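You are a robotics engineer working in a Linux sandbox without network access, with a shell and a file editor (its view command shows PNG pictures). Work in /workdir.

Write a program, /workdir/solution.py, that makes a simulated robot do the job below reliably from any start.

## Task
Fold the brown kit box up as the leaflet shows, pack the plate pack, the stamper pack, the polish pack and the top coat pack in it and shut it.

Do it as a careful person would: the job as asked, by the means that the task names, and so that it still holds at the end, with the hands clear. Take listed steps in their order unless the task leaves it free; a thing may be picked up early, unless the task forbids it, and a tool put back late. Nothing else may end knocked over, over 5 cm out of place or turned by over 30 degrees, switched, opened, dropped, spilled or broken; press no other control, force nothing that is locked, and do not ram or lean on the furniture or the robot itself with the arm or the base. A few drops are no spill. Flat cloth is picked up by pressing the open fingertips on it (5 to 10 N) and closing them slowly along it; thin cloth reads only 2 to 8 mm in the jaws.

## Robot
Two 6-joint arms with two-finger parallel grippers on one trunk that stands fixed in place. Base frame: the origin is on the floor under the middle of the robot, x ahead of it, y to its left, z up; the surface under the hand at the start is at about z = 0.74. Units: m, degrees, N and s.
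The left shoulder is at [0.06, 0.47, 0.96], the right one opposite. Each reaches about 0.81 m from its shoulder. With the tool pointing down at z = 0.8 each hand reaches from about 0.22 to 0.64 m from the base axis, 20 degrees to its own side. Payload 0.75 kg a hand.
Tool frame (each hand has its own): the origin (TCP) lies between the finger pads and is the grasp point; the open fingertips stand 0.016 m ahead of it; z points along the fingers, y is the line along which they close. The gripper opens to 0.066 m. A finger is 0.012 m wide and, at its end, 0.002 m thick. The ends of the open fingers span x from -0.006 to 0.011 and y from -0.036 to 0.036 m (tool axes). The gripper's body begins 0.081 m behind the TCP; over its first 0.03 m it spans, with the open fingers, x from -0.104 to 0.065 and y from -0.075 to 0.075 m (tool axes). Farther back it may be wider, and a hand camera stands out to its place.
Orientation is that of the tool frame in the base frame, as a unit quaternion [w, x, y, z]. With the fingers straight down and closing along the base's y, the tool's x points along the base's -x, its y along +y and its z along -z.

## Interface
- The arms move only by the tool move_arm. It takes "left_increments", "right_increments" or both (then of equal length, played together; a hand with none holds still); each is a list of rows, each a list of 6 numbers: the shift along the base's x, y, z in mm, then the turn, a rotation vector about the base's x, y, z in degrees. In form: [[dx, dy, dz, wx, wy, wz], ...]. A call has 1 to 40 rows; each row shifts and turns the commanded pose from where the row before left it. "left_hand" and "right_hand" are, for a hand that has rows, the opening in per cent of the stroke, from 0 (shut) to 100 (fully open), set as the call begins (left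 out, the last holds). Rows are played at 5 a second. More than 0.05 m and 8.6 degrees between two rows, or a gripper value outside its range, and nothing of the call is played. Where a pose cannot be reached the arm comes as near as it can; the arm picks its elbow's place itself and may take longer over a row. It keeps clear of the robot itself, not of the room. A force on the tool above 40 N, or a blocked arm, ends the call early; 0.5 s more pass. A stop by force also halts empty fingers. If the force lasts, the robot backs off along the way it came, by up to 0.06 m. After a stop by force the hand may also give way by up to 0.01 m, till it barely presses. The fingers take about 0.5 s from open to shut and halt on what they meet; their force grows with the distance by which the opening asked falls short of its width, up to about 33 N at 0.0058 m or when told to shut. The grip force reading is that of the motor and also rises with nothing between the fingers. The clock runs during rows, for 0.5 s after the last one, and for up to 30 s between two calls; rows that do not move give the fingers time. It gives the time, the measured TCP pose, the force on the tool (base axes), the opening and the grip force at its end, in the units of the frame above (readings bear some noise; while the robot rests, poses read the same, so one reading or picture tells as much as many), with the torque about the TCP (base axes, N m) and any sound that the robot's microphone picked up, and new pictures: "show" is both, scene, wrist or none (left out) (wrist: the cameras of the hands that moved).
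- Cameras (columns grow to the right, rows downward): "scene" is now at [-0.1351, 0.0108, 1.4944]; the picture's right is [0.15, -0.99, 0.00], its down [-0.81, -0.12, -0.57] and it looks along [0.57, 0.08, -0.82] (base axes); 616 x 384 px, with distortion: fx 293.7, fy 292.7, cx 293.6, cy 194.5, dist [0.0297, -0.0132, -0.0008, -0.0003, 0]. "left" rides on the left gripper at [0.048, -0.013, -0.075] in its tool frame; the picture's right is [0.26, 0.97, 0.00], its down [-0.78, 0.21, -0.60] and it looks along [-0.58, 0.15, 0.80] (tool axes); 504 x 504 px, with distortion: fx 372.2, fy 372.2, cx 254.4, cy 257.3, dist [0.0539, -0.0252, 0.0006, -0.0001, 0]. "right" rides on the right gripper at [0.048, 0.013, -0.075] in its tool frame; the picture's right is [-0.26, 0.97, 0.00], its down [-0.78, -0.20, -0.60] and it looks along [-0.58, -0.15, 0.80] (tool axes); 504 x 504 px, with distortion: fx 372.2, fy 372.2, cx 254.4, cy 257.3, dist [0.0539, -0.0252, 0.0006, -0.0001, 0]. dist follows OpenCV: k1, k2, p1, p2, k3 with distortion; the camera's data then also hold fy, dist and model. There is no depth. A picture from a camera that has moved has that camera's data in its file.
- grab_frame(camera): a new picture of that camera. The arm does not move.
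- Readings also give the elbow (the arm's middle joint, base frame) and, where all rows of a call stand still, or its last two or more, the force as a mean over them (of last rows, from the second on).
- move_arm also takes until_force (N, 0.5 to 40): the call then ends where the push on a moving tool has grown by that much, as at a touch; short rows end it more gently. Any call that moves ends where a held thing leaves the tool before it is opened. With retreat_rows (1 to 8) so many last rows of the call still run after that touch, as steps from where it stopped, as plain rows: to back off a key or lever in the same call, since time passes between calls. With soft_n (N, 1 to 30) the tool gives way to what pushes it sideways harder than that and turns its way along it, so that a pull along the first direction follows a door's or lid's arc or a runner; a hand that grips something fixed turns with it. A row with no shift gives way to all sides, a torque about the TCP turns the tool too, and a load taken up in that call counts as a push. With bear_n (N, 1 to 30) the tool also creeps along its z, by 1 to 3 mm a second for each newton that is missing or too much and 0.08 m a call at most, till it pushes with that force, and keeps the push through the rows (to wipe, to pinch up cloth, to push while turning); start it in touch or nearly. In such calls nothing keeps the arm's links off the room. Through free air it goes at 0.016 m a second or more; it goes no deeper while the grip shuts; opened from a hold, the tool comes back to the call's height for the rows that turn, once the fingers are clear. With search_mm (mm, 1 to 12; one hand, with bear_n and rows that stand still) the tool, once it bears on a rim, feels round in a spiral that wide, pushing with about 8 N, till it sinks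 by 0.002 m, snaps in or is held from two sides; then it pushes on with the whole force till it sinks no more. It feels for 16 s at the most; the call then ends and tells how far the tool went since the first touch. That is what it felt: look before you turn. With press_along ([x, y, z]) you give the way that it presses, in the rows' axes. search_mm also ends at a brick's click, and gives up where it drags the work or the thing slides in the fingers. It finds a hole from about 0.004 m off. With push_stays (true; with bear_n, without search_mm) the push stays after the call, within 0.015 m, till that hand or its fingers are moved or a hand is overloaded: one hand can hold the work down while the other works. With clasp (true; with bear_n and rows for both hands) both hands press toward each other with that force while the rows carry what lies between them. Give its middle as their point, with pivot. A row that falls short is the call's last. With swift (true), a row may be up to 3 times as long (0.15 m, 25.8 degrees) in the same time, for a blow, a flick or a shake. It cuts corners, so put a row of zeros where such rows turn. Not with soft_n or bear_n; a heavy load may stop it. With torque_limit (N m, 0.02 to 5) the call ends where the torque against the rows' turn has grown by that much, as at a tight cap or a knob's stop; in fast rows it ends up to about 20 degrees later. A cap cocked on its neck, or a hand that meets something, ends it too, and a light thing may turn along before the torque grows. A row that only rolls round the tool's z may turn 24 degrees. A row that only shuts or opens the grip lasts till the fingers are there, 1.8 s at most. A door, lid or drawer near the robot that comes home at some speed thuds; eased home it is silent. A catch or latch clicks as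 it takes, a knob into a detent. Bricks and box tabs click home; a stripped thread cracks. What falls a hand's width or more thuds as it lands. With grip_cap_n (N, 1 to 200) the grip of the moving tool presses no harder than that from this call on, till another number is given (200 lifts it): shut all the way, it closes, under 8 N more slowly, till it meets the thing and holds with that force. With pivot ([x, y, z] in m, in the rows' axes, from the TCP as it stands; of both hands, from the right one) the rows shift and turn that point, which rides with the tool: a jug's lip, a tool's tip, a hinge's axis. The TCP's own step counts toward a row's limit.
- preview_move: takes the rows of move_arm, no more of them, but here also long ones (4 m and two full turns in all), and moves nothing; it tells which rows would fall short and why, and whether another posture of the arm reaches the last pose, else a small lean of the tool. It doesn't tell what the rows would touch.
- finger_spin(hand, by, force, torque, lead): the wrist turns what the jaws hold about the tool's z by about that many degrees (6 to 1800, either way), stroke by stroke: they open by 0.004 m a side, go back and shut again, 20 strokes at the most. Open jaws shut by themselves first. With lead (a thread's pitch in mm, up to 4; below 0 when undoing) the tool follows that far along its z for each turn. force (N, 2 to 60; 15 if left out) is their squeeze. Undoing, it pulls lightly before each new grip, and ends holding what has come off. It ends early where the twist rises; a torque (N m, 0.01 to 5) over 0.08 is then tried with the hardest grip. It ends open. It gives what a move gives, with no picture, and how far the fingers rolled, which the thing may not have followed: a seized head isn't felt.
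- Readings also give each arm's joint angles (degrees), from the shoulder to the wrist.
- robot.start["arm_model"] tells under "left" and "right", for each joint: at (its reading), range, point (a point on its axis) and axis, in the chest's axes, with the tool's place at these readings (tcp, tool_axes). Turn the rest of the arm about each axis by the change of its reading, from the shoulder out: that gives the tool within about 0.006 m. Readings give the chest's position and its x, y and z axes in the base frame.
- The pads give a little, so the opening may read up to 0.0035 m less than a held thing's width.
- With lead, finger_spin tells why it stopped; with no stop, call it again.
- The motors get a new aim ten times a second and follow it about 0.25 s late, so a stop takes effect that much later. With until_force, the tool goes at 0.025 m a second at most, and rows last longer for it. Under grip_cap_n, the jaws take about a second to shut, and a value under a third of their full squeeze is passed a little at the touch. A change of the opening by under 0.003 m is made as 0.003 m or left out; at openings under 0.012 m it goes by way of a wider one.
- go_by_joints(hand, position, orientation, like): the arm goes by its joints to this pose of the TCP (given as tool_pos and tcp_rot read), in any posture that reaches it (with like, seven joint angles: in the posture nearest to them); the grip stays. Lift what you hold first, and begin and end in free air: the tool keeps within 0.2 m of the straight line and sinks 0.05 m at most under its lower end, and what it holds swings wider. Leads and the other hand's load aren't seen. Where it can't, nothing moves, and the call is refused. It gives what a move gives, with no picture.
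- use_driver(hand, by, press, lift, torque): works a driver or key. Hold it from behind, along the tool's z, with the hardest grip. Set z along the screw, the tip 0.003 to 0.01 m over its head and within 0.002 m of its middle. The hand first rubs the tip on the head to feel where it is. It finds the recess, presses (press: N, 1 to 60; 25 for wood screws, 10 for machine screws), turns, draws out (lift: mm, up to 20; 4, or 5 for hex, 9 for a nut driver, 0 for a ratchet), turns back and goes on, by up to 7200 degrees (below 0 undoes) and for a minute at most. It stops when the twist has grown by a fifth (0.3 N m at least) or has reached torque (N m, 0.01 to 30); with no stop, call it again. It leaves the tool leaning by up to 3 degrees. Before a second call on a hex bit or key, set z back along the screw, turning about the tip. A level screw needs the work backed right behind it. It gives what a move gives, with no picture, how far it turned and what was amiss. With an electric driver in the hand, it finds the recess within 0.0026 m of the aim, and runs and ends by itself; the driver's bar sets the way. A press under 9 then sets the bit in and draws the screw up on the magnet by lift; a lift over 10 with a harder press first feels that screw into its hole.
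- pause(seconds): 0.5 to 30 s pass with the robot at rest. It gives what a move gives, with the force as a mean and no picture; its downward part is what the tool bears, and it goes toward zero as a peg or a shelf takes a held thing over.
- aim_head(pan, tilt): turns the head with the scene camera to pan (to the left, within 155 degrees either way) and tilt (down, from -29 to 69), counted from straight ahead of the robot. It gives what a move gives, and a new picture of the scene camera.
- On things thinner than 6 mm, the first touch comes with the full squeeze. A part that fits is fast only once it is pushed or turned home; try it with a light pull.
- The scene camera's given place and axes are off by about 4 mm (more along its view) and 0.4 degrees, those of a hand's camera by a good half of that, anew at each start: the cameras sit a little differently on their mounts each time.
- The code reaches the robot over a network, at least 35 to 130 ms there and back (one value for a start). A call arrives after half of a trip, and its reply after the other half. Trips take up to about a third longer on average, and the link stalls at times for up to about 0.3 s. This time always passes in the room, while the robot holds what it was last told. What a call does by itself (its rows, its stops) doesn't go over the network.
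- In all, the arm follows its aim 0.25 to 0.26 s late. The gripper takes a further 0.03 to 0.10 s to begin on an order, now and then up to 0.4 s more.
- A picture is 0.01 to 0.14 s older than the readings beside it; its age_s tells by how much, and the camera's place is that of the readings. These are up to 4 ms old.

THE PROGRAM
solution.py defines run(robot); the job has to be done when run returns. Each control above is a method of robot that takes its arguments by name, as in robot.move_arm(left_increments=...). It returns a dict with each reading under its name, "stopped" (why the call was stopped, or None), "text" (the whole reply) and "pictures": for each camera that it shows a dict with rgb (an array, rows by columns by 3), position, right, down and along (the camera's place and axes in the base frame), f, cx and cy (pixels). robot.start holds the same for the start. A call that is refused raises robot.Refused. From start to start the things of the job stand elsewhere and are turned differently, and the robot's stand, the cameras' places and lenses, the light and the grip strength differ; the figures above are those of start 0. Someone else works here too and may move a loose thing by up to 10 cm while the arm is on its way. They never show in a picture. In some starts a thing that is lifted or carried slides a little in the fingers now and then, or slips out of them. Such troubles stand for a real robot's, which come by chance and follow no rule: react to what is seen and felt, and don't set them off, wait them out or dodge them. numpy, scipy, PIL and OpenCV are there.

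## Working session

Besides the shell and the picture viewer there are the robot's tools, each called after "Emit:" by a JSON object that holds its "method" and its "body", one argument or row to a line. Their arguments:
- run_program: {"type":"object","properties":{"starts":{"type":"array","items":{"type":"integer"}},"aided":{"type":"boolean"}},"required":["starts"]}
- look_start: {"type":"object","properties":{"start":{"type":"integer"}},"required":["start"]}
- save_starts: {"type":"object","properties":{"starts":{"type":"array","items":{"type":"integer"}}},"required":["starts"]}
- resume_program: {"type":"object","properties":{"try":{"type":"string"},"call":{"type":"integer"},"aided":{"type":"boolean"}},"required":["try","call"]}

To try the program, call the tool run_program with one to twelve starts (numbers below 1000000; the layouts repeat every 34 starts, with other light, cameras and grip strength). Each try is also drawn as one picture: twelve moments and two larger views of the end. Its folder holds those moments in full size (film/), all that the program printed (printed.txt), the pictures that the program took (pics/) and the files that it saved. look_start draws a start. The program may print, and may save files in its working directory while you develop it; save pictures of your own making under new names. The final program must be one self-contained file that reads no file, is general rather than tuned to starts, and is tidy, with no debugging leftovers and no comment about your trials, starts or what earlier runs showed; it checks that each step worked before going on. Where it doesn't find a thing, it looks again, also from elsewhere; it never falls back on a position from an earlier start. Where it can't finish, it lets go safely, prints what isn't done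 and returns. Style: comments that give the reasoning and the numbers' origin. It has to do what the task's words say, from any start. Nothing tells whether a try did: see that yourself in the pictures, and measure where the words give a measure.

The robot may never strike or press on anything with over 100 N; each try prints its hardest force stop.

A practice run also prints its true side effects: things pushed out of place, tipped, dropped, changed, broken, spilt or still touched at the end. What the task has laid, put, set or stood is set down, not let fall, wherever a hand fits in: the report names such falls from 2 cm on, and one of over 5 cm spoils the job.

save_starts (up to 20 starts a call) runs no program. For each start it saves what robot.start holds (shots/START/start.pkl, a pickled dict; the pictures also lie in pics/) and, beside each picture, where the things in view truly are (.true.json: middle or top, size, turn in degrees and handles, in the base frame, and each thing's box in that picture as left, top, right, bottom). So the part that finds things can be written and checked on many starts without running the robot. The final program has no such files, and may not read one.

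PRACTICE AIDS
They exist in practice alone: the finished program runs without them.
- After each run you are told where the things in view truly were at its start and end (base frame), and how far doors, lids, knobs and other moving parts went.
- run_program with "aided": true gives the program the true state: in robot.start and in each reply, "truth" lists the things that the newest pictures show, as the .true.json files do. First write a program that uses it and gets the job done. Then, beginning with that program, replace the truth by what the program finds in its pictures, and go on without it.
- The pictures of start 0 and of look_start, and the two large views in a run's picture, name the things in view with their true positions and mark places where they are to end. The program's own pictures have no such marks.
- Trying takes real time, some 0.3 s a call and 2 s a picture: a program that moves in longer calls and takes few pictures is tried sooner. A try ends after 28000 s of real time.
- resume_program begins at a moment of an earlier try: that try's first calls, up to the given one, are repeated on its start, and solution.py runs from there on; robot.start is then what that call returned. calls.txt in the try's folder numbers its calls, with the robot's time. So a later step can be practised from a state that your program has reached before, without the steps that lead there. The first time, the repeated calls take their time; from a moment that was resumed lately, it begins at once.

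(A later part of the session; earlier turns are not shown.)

```bash
cd /workdir && wc -l src/*.py && cat b.sh o.sh
```

```text
    90 src/1kin.py
   202 src/2mot.py
    78 src/3box.py
   275 src/4see.py
   237 src/5hand.py
   296 src/6fold.py
    45 src/7pack.py
    52 src/8truth.py
    10 src/9a.py
     3 src/9b.py
    21 src/9c.py
    38 src/9d.py
    43 src/e1.py
    46 src/e2.py
    52 src/e3.py
    53 src/e4.py
    21 src/e5.py
    32 src/kin0.py
    85 src/mot0.py
   234 src/old5hand.py
   170 src/old6fold.py
   264 src/old6fold2.py
    82 src/old8truth.py
    67 src/vis0.py
  2496 total
# sh b.sh main.py [state.pkl]
cat src/1kin.py src/2mot.py src/3box.py src/4see.py src/5hand.py src/6fold.py src/7pack.py src/8truth.py $1 > solution.py
if [ -n "$2" ]; then python3 -c "
import pickle,base64,zlib,sys
b=open('$2','rb').read(); print('BLOB=',base64.b64encode(zlib.compress(b)),file=open('solution.py','a')); print('resume at call',pickle.loads(b)['calls'])"; fi
python3 -m py_compile solution.py
n=$(ls runs | tail -1 | cut -c1-3); for d in runs/${n}_*; do echo "== $d"; tail -${1:-200} $d/out.txt; tail -3 $d/printed.txt | cut -c1-200; done
```

```bash
cd /workdir && cat src/1kin.py src/2mot.py
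```

```text
import copy
import re

import cv2
import numpy as np
from scipy.linalg import block_diag
from scipy.ndimage import map_coordinates
from scipy.spatial import ConvexHull
from scipy.spatial.transform import Rotation

rad, deg, norm = np.radians, np.degrees, np.linalg.norm
U, V, Z = np.eye(3)
TABLE = 0.74
SIDE = {'left': 1.0, 'right': -1.0}


def turn(vector):
    return Rotation.from_rotvec(vector).as_matrix()


def turn_between(start, end):
    return Rotation.from_matrix(end @ start.T).as_rotvec()


def unit(vector):
    return np.asarray(vector, float) / norm(vector)


def frame(along, camera_side):
    """Tool axes with the fingers along one direction and the camera toward another."""
    z = unit(along)
    x = unit(camera_side - z * (camera_side @ z))
    return np.c_[x, np.cross(z, x), z]


# ---------------------------------------------------------------- arm geometry
# Link lengths and joint ranges are those of robot.start['arm_model'].
UPPER_ARM = np.array([0.05955, 0, 0.3])
FOREARM, WRIST_TO_TCP = 0.3, 0.1998
LINK_TO_TOOL = turn(V * np.pi / 2)
# The joints' ranges less a margin, which also keeps off the stretched elbow
# and the straight wrist, where the robot's own solver would leave our path.
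LOWEST, HIGHEST = rad([-170, -100, 24, -170, 10, -172]), rad([170, 68, 175, 170, 124, 172])


def shoulder(side):
    return np.array([0.06, 0.47 * side, 0.96])


def chain(side, q):
    """TCP place and axes, and each joint's place and axis."""
    waist = turn(Z * -side * q[0])
    upper = waist @ turn(V * q[1])
    fore = upper @ turn(V * (q[2] - np.pi / 2))
    rolled = fore @ turn(U * -side * q[3])
    bent = rolled @ turn(V * q[4])
    top = shoulder(side)
    elbow = top + upper @ UPPER_ARM
    wrist = elbow + fore[:, 0] * FOREARM
    axes = [-side * Z, waist[:, 1], waist[:, 1], -side * fore[:, 0], rolled[:, 1], -side * bent[:, 0]]
    return (wrist + bent[:, 0] * WRIST_TO_TCP, bent @ turn(U * -side * q[5]) @ LINK_TO_TOOL,
            np.array([top, top, elbow, wrist, wrist, wrist]), np.array(axes))


def forward(side, q):
    return chain(side, q)[:2]


def jacobian(side, q, spot=np.zeros(3)):
    """Turn (rows 0-2) and shift (rows 3-5) of a spot on the tool for each joint."""
    place, axes, points, lines = chain(side, q)
    return np.vstack([lines.T, np.cross(lines, place + axes @ spot - points).T])


def inverse(side, place, axes):
    """Joint angles with the elbow up and the wrist bent down; None if out of reach."""
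    to_wrist = place - axes[:, 2] * WRIST_TO_TCP - shoulder(side)
    span, upper = norm(to_wrist), norm(UPPER_ARM)
    if not 0.1 < span < upper + FOREARM:
        return None
    crank = np.arctan2(UPPER_ARM[0], UPPER_ARM[2])
    heading = np.arctan2(to_wrist[1], to_wrist[0])
    lean = (np.arctan2(norm(to_wrist[:2]), to_wrist[2]) - crank
            - np.arccos((upper ** 2 + span ** 2 - FOREARM ** 2) / (2 * upper * span)))
    bend = np.pi + crank - np.arccos((upper ** 2 + FOREARM ** 2 - span ** 2) / (2 * upper * FOREARM))
    rest = (turn(Z * heading) @ turn(V * (lean + bend - np.pi / 2))).T @ axes @ LINK_TO_TOOL.T
    return np.array([-side * heading, lean, bend, -side * np.arctan2(rest[1, 0], -rest[2, 0]),
                     np.arccos(np.clip(rest[0, 0], -1, 1)), -side * np.arctan2(rest[0, 1], rest[0, 2])])


# ---------------------------------------------------------------- motion
# The joints are springs (N m/rad, from torque readings against deflection)
# with a dead band of friction, and they hang below their command.
STIFFNESS = np.array([43, 265, 227, 10.4, 37.1, 10.4])
STROKE = 0.066
FINGERTIP = np.array([0.0025, 0, 0.016])
ROW_TIME, ROW_SHIFT, ROW_TURN, ROWS_A_CALL = 0.2, 0.048, rad(8.4), 40


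class Stuck(Exception):
    """The job cannot go on."""


class Hand:
    """One arm. Its joints truly stand at their readings plus `offset`."""

    def __init__(self, name, reply):
        self.name, self.side = name, SIDE[name]
        self.offset = np.zeros(6)
        self.shift = np.zeros(3)        # of the arm's base
        self.mount = np.zeros(3)        # of its camera, in tool axes
        self.sag = np.zeros(6)          # what the joints hang by beyond `hanging`
        self.heading = np.zeros(6)      # which side of its dead band each joint is on
        self.push, self.give = np.zeros(3), np.zeros(6)
        self.spot = FINGERTIP           # the point of the tool that paths are given for
        self.read(reply)
        self.goal = self.q.copy()
        self.order = self.q - self.hanging(self.q)
        # At the start the command stands a centimetre above the tool, straight down.
        self.command = (np.array(reply[name + '_tool_pos']) + 0.01 * Z, frame(-Z, -U))

    def read(self, reply):
        """The joint readings are rounded; the finer tool pose sharpens them."""
        rounded = rad(np.delete(reply[self.name + '_joint angles'], 2))
        axes = Rotation.from_quat(np.roll(reply[self.name + '_tcp_rot'], -1)).as_matrix()
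        place, seen = forward(self.side, rounded)
        noise = np.repeat([0.002, 0.0001], 3)
        error = np.r_[turn_between(seen, axes), reply[self.name + '_tool_pos'] - place] / noise
        slope = jacobian(self.side, rounded) / noise[:, None]
        self.q = rounded + np.linalg.solve(slope.T @ slope + np.eye(6) / 0.0006 ** 2, slope.T @ error)
        self.gap = reply[self.name + '_finger_gap']

    def reach(self, q):
        return norm((chain(self.side, q)[2][3] - shoulder(self.side))[:2])

    def hanging(self, q):
        """Sag and friction are fits of the readings against the commands, by how far out the wrist stands."""
        return self.sag + rad([0, 3.2 * self.reach(q) - 0.1, 0.85 - 1.2 * self.reach(q), 0, 0, 0])

    def dead_band(self, q):
        return rad([0.2, 0.14 + 1.3 * self.reach(q), 0.55, 0, 0, 0])

    def restart(self):
        """After a call that fell short, the robot's command stands where the arm is."""
        self.goal, self.push = self.q.copy(), np.zeros(3)
        self.order = self.q - self.hanging(self.q)
        self.command = forward(self.side, self.order)

    def pose(self, q=None):
        place, axes = forward(self.side, (self.q if q is None else q) + self.offset)
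        return place + self.shift + axes @ self.spot, axes

    def joints_for(self, place, axes):
        q = inverse(self.side, place - self.shift - axes @ self.spot, axes)
        if q is None or np.any(q - self.offset < LOWEST) or np.any(q - self.offset > HIGHEST):
            return None
        return q - self.offset

    def give_way(self, waist=False):
        """Let the soft joints stay as they are bent, so that across the fingers the spot exerts just the push."""
        bent = self.q - self.goal
        self.give = np.array([bent[0] if waist else self.give[0], 0, 0, bent[3], bent[4], 0])

    def command_for(self, q, push):
        """The pose to order so that the joints come to q and the spot exerts `push`."""
        self.heading = np.clip(self.heading + (q - self.goal) / rad(0.08), -1, 1)
        self.goal = q
        load = jacobian(self.side, q + self.offset, self.spot)[3:].T @ push / STIFFNESS
        self.order = q + self.dead_band(q) * self.heading - self.hanging(q) + load + self.give
        return forward(self.side, self.order)


def rows_between(start, end, shift, angle):
    return max(1, int(np.ceil(max(norm(end[0] - start[0]) / shift, norm(turn_between(start[1], end[1])) / angle))))


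def between(start, end, share):
    return start[0] + (end[0] - start[0]) * share, turn(turn_between(start[1], end[1]) * share) @ start[1]


class Rig:
    """Both arms, moved along paths of true poses."""

    def __init__(self, robot):
        self.robot = robot
        self.hands = {name: Hand(name, robot.start) for name in SIDE}
        self.calls = 0  #D
        self.clicks = 0

    def take(self, reply):
        self.calls += 1  #D
        self.reply = reply
        self.clicks += reply['text'].count('click')
        for hand in self.hands.values():
            hand.read(reply)
        log_reply(self, reply)  #D
        return reply

    def picture(self, camera):
        self.calls += 1  #D
        reply = self.robot.grab_frame(camera=camera)
        log_truth(reply)  #D
        return reply['pictures'][camera]

    def wait(self, seconds):
        while seconds > 0:
            self.take(self.robot.pause(seconds=float(np.clip(seconds, 0.5, 30))))
            seconds -= 30

    def send(self, orders, options):
        """Turn commanded poses into rows and play them."""
        while orders:
            rows = {hand.name + '_increments': [] for hand in orders[0]}
            for order in orders[:ROWS_A_CALL]:
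                for hand, aim in order.items():
                    rows[hand.name + '_increments'].append(list(np.r_[(aim[0] - hand.command[0]) * 1000,
                                                                      deg(turn_between(hand.command[1], aim[1]))]))
                    hand.command = aim
            reply, done = self.take(self.robot.move_arm(**rows, **options)), ROWS_A_CALL
            if reply['stopped'] and 'left the tool' in reply['stopped']:
                # Card that lay against both fingers counts as held, and may well leave one of them.
                print(reply['text'])  #D
                done = int(re.search(r'row (\d+)', reply['stopped']).group(1))
                for hand, aim in orders[done - 1].items():
                    self.reorder(hand, aim)
            elif reply['stopped'] or 'out of reach' in reply['text']:
                for hand in orders[0]:
                    hand.restart()
                raise Stuck('the arm fell short: %s' % (reply['stopped'] or 'out of reach'))
            orders = orders[done:]

    def reorder(self, hand, aim):
        """After a stop the robot's command is unknown; this sets it outright."""
        self.take(self.robot.go_by_joints(hand=hand.name, position=list(aim[0]), like=list(self.reply[hand.name + '_joint angles']),
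                                          orientation=list(np.roll(Rotation.from_matrix(aim[1]).as_quat(), 1))))
        print(self.reply['text'])  #D
        hand.command = aim

    def play(self, tracks, push=None, opening=None, rest=1, free=True, ramp=3, **options):
        """Play one list of joint angles for each hand, all of one length."""
        before = {hand: (hand.goal, hand.push) for hand in tracks}
        for hand in tracks:
            hand.push = np.array((push or {}).get(hand, np.zeros(3)), float)
            hand.give = hand.give * hand.push.any()
        count, orders = len(next(iter(tracks.values()))), [{hand: hand.command for hand in tracks}]
        for i in range(count):
            share, last = min(1, (i + 1) / min(count, ramp)), orders[-1]
            aims = {hand: hand.command_for(track[i], before[hand][1] * (1 - share) + hand.push * share)
                    for hand, track in tracks.items()}
            parts = max(rows_between(last[hand], aim, ROW_SHIFT, ROW_TURN) for hand, aim in aims.items())
            orders += [{hand: between(last[hand], aim, (k + 1) / parts) for hand, aim in aims.items()}
                       for k in range(parts)]
        for hand, gap in (opening or {}).items():
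            options[hand.name + '_hand'] = float(np.clip(100 * gap / STROKE, 0, 100))
        self.send(orders[1:] + orders[-1:] * rest, options)
        if free:
            for hand in tracks:
                moved = np.ptp([before[hand][0], *tracks[hand]], axis=0) > hand.dead_band(hand.q) * 0.7
                hand.sag = hand.sag + 0.6 * moved * (hand.q - hand.goal)

    def move(self, paths, speed=0.1, spin=35, **options):
        """Straight lines through each hand's list of poses, the hands in step."""
        last = {hand: hand.pose(hand.goal) for hand in paths}
        tracks = {hand: [] for hand in paths}
        for i in range(max(map(len, paths.values()))):
            aims = {hand: path[min(i, len(path) - 1)] for hand, path in paths.items()}
            count = max(rows_between(last[hand], aim, speed * ROW_TIME, rad(spin) * ROW_TIME)
                        for hand, aim in aims.items())
            for hand, aim in aims.items():
                tracks[hand] += [hand.joints_for(*between(last[hand], aim, (k + 1) / count)) for k in range(count)]
                if any(q is None for q in tracks[hand]):
                    raise Stuck('the %s hand cannot reach %s' % (hand.name, aim[0].round(3)))
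            last = aims
        self.play(tracks, **options)

    def swing(self, aims, **options):
        """Through free air by the joints, which cannot run into a joint's stop."""
        ends = {hand: hand.joints_for(*aim) for hand, aim in aims.items()}
        for hand, end in ends.items():
            if end is None:
                raise Stuck('the %s hand cannot reach %s' % (hand.name, aims[hand][0].round(3)))
        count = max(max(rows_between(hand.pose(hand.goal), aims[hand], 0.035, rad(7)),
                        int(np.abs(end - hand.goal).max() / rad(7.5))) for hand, end in ends.items())
        self.play({hand: np.linspace(hand.goal, end, count + 1)[1:] for hand, end in ends.items()}, **options)

    def settle(self, hand, pose, within=0.002, **options):
        """Go to a pose in free air. The joints' friction lets a miss be mended only by coming again."""
        self.move({hand: [pose]}, **options)
        for _ in range(2):
            if norm(hand.pose()[0] - pose[0]) > within:
                self.move({hand: [(pose[0] + 0.008 * Z, pose[1]), pose]}, speed=0.03)
```

```bash
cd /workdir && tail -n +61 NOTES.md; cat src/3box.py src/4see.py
```

```text
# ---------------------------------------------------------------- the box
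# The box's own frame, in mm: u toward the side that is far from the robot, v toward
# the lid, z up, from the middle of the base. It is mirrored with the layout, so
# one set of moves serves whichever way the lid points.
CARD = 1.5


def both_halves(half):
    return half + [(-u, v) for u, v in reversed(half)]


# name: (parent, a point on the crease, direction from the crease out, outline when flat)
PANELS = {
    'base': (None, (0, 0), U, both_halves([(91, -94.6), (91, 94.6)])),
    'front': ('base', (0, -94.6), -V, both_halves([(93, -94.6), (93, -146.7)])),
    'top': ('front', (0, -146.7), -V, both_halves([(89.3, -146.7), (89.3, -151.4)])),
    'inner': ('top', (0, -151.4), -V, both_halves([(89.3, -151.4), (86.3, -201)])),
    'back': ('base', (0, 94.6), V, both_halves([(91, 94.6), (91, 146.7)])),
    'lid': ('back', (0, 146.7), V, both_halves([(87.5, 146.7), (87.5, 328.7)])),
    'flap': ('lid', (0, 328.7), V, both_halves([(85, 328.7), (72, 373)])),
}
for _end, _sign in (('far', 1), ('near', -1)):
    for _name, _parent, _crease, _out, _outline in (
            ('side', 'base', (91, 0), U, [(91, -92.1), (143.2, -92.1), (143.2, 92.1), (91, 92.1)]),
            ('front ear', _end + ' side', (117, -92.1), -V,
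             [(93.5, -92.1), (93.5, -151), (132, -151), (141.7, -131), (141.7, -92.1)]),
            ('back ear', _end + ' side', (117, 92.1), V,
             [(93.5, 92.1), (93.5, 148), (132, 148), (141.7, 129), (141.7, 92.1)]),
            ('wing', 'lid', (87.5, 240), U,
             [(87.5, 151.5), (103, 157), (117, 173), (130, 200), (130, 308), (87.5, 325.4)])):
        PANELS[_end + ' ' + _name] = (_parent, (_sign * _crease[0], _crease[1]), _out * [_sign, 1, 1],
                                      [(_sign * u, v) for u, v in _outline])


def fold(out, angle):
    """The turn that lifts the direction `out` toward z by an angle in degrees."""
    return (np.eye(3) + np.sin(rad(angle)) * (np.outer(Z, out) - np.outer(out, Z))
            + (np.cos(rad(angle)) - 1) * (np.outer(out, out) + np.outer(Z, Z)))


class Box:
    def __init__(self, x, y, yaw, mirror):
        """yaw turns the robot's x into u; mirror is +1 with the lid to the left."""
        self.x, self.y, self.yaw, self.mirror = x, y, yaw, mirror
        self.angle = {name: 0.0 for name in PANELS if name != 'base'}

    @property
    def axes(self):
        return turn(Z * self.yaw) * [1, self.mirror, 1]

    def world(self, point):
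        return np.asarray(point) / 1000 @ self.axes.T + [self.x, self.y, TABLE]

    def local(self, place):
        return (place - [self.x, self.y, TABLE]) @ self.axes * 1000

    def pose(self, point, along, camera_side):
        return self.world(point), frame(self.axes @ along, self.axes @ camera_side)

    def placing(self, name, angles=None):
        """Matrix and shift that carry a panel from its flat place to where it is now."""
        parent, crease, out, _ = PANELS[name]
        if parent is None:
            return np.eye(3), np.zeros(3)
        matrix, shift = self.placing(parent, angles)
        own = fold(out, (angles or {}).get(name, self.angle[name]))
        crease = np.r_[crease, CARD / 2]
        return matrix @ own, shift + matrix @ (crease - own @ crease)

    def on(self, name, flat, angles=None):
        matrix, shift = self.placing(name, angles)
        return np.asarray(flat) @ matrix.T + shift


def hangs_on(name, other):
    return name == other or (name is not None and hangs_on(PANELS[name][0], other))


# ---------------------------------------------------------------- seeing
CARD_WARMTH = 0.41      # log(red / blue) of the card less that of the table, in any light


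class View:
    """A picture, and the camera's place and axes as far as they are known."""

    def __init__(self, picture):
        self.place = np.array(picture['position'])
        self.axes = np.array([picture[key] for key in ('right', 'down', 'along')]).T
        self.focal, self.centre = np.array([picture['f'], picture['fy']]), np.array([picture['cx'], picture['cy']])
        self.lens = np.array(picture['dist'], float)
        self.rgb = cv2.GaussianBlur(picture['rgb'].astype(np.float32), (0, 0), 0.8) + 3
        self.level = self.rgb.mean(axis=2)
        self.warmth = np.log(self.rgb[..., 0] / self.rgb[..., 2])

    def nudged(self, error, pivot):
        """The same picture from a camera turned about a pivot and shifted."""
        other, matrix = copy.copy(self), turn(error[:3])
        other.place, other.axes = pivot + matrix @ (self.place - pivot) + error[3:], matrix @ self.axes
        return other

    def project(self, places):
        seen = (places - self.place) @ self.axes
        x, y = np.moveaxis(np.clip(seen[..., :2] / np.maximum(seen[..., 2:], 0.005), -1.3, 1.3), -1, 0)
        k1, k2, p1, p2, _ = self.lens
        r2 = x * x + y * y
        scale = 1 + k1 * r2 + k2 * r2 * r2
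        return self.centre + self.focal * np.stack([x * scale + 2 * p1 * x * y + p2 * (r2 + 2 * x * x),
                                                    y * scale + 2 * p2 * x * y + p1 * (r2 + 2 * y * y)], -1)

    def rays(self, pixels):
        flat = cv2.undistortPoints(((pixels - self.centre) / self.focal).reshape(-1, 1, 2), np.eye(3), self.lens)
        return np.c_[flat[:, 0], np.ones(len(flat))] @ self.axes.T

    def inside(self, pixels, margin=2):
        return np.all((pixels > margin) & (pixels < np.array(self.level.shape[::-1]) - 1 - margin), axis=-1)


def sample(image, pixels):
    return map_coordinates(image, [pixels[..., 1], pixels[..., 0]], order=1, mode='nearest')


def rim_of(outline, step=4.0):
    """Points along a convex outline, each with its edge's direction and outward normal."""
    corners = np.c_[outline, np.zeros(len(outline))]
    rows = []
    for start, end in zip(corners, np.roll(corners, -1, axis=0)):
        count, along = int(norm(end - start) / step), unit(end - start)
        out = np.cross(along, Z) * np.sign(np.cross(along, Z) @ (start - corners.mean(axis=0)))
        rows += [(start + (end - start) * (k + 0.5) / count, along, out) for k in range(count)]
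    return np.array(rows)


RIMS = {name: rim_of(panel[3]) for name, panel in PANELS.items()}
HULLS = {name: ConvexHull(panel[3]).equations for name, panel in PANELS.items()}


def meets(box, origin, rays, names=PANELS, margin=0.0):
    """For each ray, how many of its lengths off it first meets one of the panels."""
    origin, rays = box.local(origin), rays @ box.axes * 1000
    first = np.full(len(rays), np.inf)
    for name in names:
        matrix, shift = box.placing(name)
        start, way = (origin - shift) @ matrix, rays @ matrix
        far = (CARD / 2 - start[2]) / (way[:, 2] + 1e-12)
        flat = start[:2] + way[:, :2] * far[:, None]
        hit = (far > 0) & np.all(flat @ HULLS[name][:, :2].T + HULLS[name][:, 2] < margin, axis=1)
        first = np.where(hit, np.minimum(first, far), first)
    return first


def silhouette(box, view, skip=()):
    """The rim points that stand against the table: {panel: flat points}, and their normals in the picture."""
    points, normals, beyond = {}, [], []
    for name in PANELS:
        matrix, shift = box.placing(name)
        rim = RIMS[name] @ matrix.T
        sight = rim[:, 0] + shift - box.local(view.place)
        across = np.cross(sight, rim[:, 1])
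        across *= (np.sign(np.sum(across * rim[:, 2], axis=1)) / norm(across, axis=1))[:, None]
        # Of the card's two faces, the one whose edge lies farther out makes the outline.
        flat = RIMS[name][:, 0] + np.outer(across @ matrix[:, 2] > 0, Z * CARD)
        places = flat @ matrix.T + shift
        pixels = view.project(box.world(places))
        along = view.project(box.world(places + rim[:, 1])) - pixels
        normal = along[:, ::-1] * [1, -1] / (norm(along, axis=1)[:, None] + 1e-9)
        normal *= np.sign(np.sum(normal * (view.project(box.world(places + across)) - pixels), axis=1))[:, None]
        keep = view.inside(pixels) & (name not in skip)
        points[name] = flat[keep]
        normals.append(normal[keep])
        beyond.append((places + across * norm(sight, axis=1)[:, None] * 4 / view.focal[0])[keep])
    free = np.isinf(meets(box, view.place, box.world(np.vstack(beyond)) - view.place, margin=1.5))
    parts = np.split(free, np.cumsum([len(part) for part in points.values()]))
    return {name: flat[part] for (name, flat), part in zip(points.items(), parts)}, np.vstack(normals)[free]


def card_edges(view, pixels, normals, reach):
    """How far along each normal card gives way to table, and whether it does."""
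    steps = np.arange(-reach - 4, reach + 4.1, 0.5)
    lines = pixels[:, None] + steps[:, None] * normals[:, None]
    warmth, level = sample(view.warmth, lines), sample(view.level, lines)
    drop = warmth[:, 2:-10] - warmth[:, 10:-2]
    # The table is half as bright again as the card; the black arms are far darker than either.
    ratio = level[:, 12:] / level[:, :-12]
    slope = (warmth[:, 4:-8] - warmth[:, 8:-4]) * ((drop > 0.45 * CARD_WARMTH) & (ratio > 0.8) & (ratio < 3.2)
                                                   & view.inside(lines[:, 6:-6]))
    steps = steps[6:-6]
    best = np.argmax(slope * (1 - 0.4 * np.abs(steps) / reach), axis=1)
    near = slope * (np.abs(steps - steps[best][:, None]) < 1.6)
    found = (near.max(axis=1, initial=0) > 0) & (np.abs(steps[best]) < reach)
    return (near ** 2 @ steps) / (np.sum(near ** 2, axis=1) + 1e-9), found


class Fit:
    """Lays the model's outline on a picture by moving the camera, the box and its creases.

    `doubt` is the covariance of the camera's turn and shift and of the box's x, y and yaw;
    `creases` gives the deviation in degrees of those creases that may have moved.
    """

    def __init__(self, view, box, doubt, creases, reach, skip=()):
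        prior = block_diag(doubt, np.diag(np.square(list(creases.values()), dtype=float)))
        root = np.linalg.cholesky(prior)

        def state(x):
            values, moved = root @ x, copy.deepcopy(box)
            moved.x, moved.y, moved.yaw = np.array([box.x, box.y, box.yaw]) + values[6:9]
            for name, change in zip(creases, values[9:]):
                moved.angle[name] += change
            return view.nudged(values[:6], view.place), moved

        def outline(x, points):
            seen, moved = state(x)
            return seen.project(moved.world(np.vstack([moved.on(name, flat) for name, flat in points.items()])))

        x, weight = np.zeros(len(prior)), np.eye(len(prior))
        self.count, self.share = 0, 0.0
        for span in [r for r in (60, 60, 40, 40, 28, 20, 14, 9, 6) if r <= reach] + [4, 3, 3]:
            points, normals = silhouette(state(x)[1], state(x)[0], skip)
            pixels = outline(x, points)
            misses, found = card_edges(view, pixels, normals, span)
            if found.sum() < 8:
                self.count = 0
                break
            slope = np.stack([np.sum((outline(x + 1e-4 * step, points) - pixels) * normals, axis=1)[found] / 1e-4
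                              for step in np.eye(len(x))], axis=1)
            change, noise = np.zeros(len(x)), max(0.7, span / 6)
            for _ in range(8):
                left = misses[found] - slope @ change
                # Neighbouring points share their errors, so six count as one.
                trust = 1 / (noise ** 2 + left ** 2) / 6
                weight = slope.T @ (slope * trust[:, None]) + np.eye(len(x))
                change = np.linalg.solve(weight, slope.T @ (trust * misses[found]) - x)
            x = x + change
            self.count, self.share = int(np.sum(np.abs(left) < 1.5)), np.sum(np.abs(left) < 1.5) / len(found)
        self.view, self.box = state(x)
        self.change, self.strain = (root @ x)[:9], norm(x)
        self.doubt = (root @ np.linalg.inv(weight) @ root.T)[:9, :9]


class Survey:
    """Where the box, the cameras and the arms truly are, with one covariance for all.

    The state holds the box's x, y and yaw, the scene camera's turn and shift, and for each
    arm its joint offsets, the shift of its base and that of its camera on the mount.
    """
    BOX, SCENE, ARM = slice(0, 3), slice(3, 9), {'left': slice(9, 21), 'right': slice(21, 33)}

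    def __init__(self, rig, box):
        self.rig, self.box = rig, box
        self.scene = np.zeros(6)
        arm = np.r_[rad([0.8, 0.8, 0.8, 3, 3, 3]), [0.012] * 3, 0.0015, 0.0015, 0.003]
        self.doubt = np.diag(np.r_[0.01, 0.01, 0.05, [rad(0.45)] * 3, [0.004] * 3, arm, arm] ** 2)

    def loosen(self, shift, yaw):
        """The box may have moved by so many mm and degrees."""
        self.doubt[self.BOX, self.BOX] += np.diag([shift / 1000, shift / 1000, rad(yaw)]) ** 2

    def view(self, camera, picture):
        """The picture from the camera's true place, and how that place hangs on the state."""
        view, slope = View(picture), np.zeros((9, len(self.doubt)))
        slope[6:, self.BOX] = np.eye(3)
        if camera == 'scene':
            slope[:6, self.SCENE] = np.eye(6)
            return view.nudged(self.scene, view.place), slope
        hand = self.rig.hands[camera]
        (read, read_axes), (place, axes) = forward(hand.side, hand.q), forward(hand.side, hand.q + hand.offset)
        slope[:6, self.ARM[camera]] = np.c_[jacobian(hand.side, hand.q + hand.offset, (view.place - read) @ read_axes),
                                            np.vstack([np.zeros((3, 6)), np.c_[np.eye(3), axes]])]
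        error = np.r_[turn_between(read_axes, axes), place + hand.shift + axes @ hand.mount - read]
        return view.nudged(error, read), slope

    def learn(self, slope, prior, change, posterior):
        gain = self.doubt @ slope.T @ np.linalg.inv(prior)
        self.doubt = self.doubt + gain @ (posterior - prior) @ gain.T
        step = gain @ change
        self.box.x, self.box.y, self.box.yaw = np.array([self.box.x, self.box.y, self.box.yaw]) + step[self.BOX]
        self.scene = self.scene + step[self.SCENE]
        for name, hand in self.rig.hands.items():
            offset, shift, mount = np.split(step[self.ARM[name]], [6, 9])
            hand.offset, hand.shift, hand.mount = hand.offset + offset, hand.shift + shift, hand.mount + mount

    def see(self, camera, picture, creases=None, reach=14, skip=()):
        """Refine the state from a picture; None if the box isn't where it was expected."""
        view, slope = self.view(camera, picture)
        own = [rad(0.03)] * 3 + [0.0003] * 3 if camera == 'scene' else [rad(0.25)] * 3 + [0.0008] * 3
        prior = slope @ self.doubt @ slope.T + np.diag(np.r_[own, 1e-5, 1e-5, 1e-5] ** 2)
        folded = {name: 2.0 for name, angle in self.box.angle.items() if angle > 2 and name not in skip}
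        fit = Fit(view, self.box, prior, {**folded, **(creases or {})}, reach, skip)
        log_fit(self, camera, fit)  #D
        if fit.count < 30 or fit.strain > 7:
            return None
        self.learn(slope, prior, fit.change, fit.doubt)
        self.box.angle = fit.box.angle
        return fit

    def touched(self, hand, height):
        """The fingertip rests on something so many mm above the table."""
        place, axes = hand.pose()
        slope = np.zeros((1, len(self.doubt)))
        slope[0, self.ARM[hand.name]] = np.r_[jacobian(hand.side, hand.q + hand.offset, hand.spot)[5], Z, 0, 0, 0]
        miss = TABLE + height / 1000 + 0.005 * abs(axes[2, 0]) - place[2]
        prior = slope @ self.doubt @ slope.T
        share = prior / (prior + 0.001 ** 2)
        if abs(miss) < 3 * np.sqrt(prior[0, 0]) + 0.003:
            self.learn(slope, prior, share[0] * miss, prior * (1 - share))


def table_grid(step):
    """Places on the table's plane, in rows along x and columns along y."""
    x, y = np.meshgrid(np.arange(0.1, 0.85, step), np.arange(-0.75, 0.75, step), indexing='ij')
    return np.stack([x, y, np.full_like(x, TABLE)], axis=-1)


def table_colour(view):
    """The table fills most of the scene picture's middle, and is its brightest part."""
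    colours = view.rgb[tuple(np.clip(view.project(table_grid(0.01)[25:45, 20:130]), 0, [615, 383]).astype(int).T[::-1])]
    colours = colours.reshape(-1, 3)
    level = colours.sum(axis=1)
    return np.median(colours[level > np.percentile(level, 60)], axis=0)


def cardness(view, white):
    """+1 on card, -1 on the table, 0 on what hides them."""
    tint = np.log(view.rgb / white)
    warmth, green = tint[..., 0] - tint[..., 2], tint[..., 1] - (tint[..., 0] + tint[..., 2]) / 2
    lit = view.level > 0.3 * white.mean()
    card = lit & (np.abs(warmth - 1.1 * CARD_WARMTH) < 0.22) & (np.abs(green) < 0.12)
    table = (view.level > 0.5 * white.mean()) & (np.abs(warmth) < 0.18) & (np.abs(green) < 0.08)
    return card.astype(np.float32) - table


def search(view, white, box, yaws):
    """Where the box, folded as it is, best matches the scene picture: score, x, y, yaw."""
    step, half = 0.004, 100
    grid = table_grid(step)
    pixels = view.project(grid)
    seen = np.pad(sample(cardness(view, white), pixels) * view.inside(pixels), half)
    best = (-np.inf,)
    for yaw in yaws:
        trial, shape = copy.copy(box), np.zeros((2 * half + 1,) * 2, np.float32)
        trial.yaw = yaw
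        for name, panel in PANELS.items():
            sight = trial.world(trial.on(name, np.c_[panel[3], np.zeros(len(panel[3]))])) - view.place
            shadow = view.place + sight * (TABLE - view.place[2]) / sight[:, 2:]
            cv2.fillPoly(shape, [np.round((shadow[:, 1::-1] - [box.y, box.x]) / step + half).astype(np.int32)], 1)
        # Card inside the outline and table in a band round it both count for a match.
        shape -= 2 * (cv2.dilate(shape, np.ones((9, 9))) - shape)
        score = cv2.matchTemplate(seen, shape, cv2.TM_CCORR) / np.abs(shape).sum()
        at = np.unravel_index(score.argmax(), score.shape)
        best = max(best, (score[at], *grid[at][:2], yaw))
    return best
```

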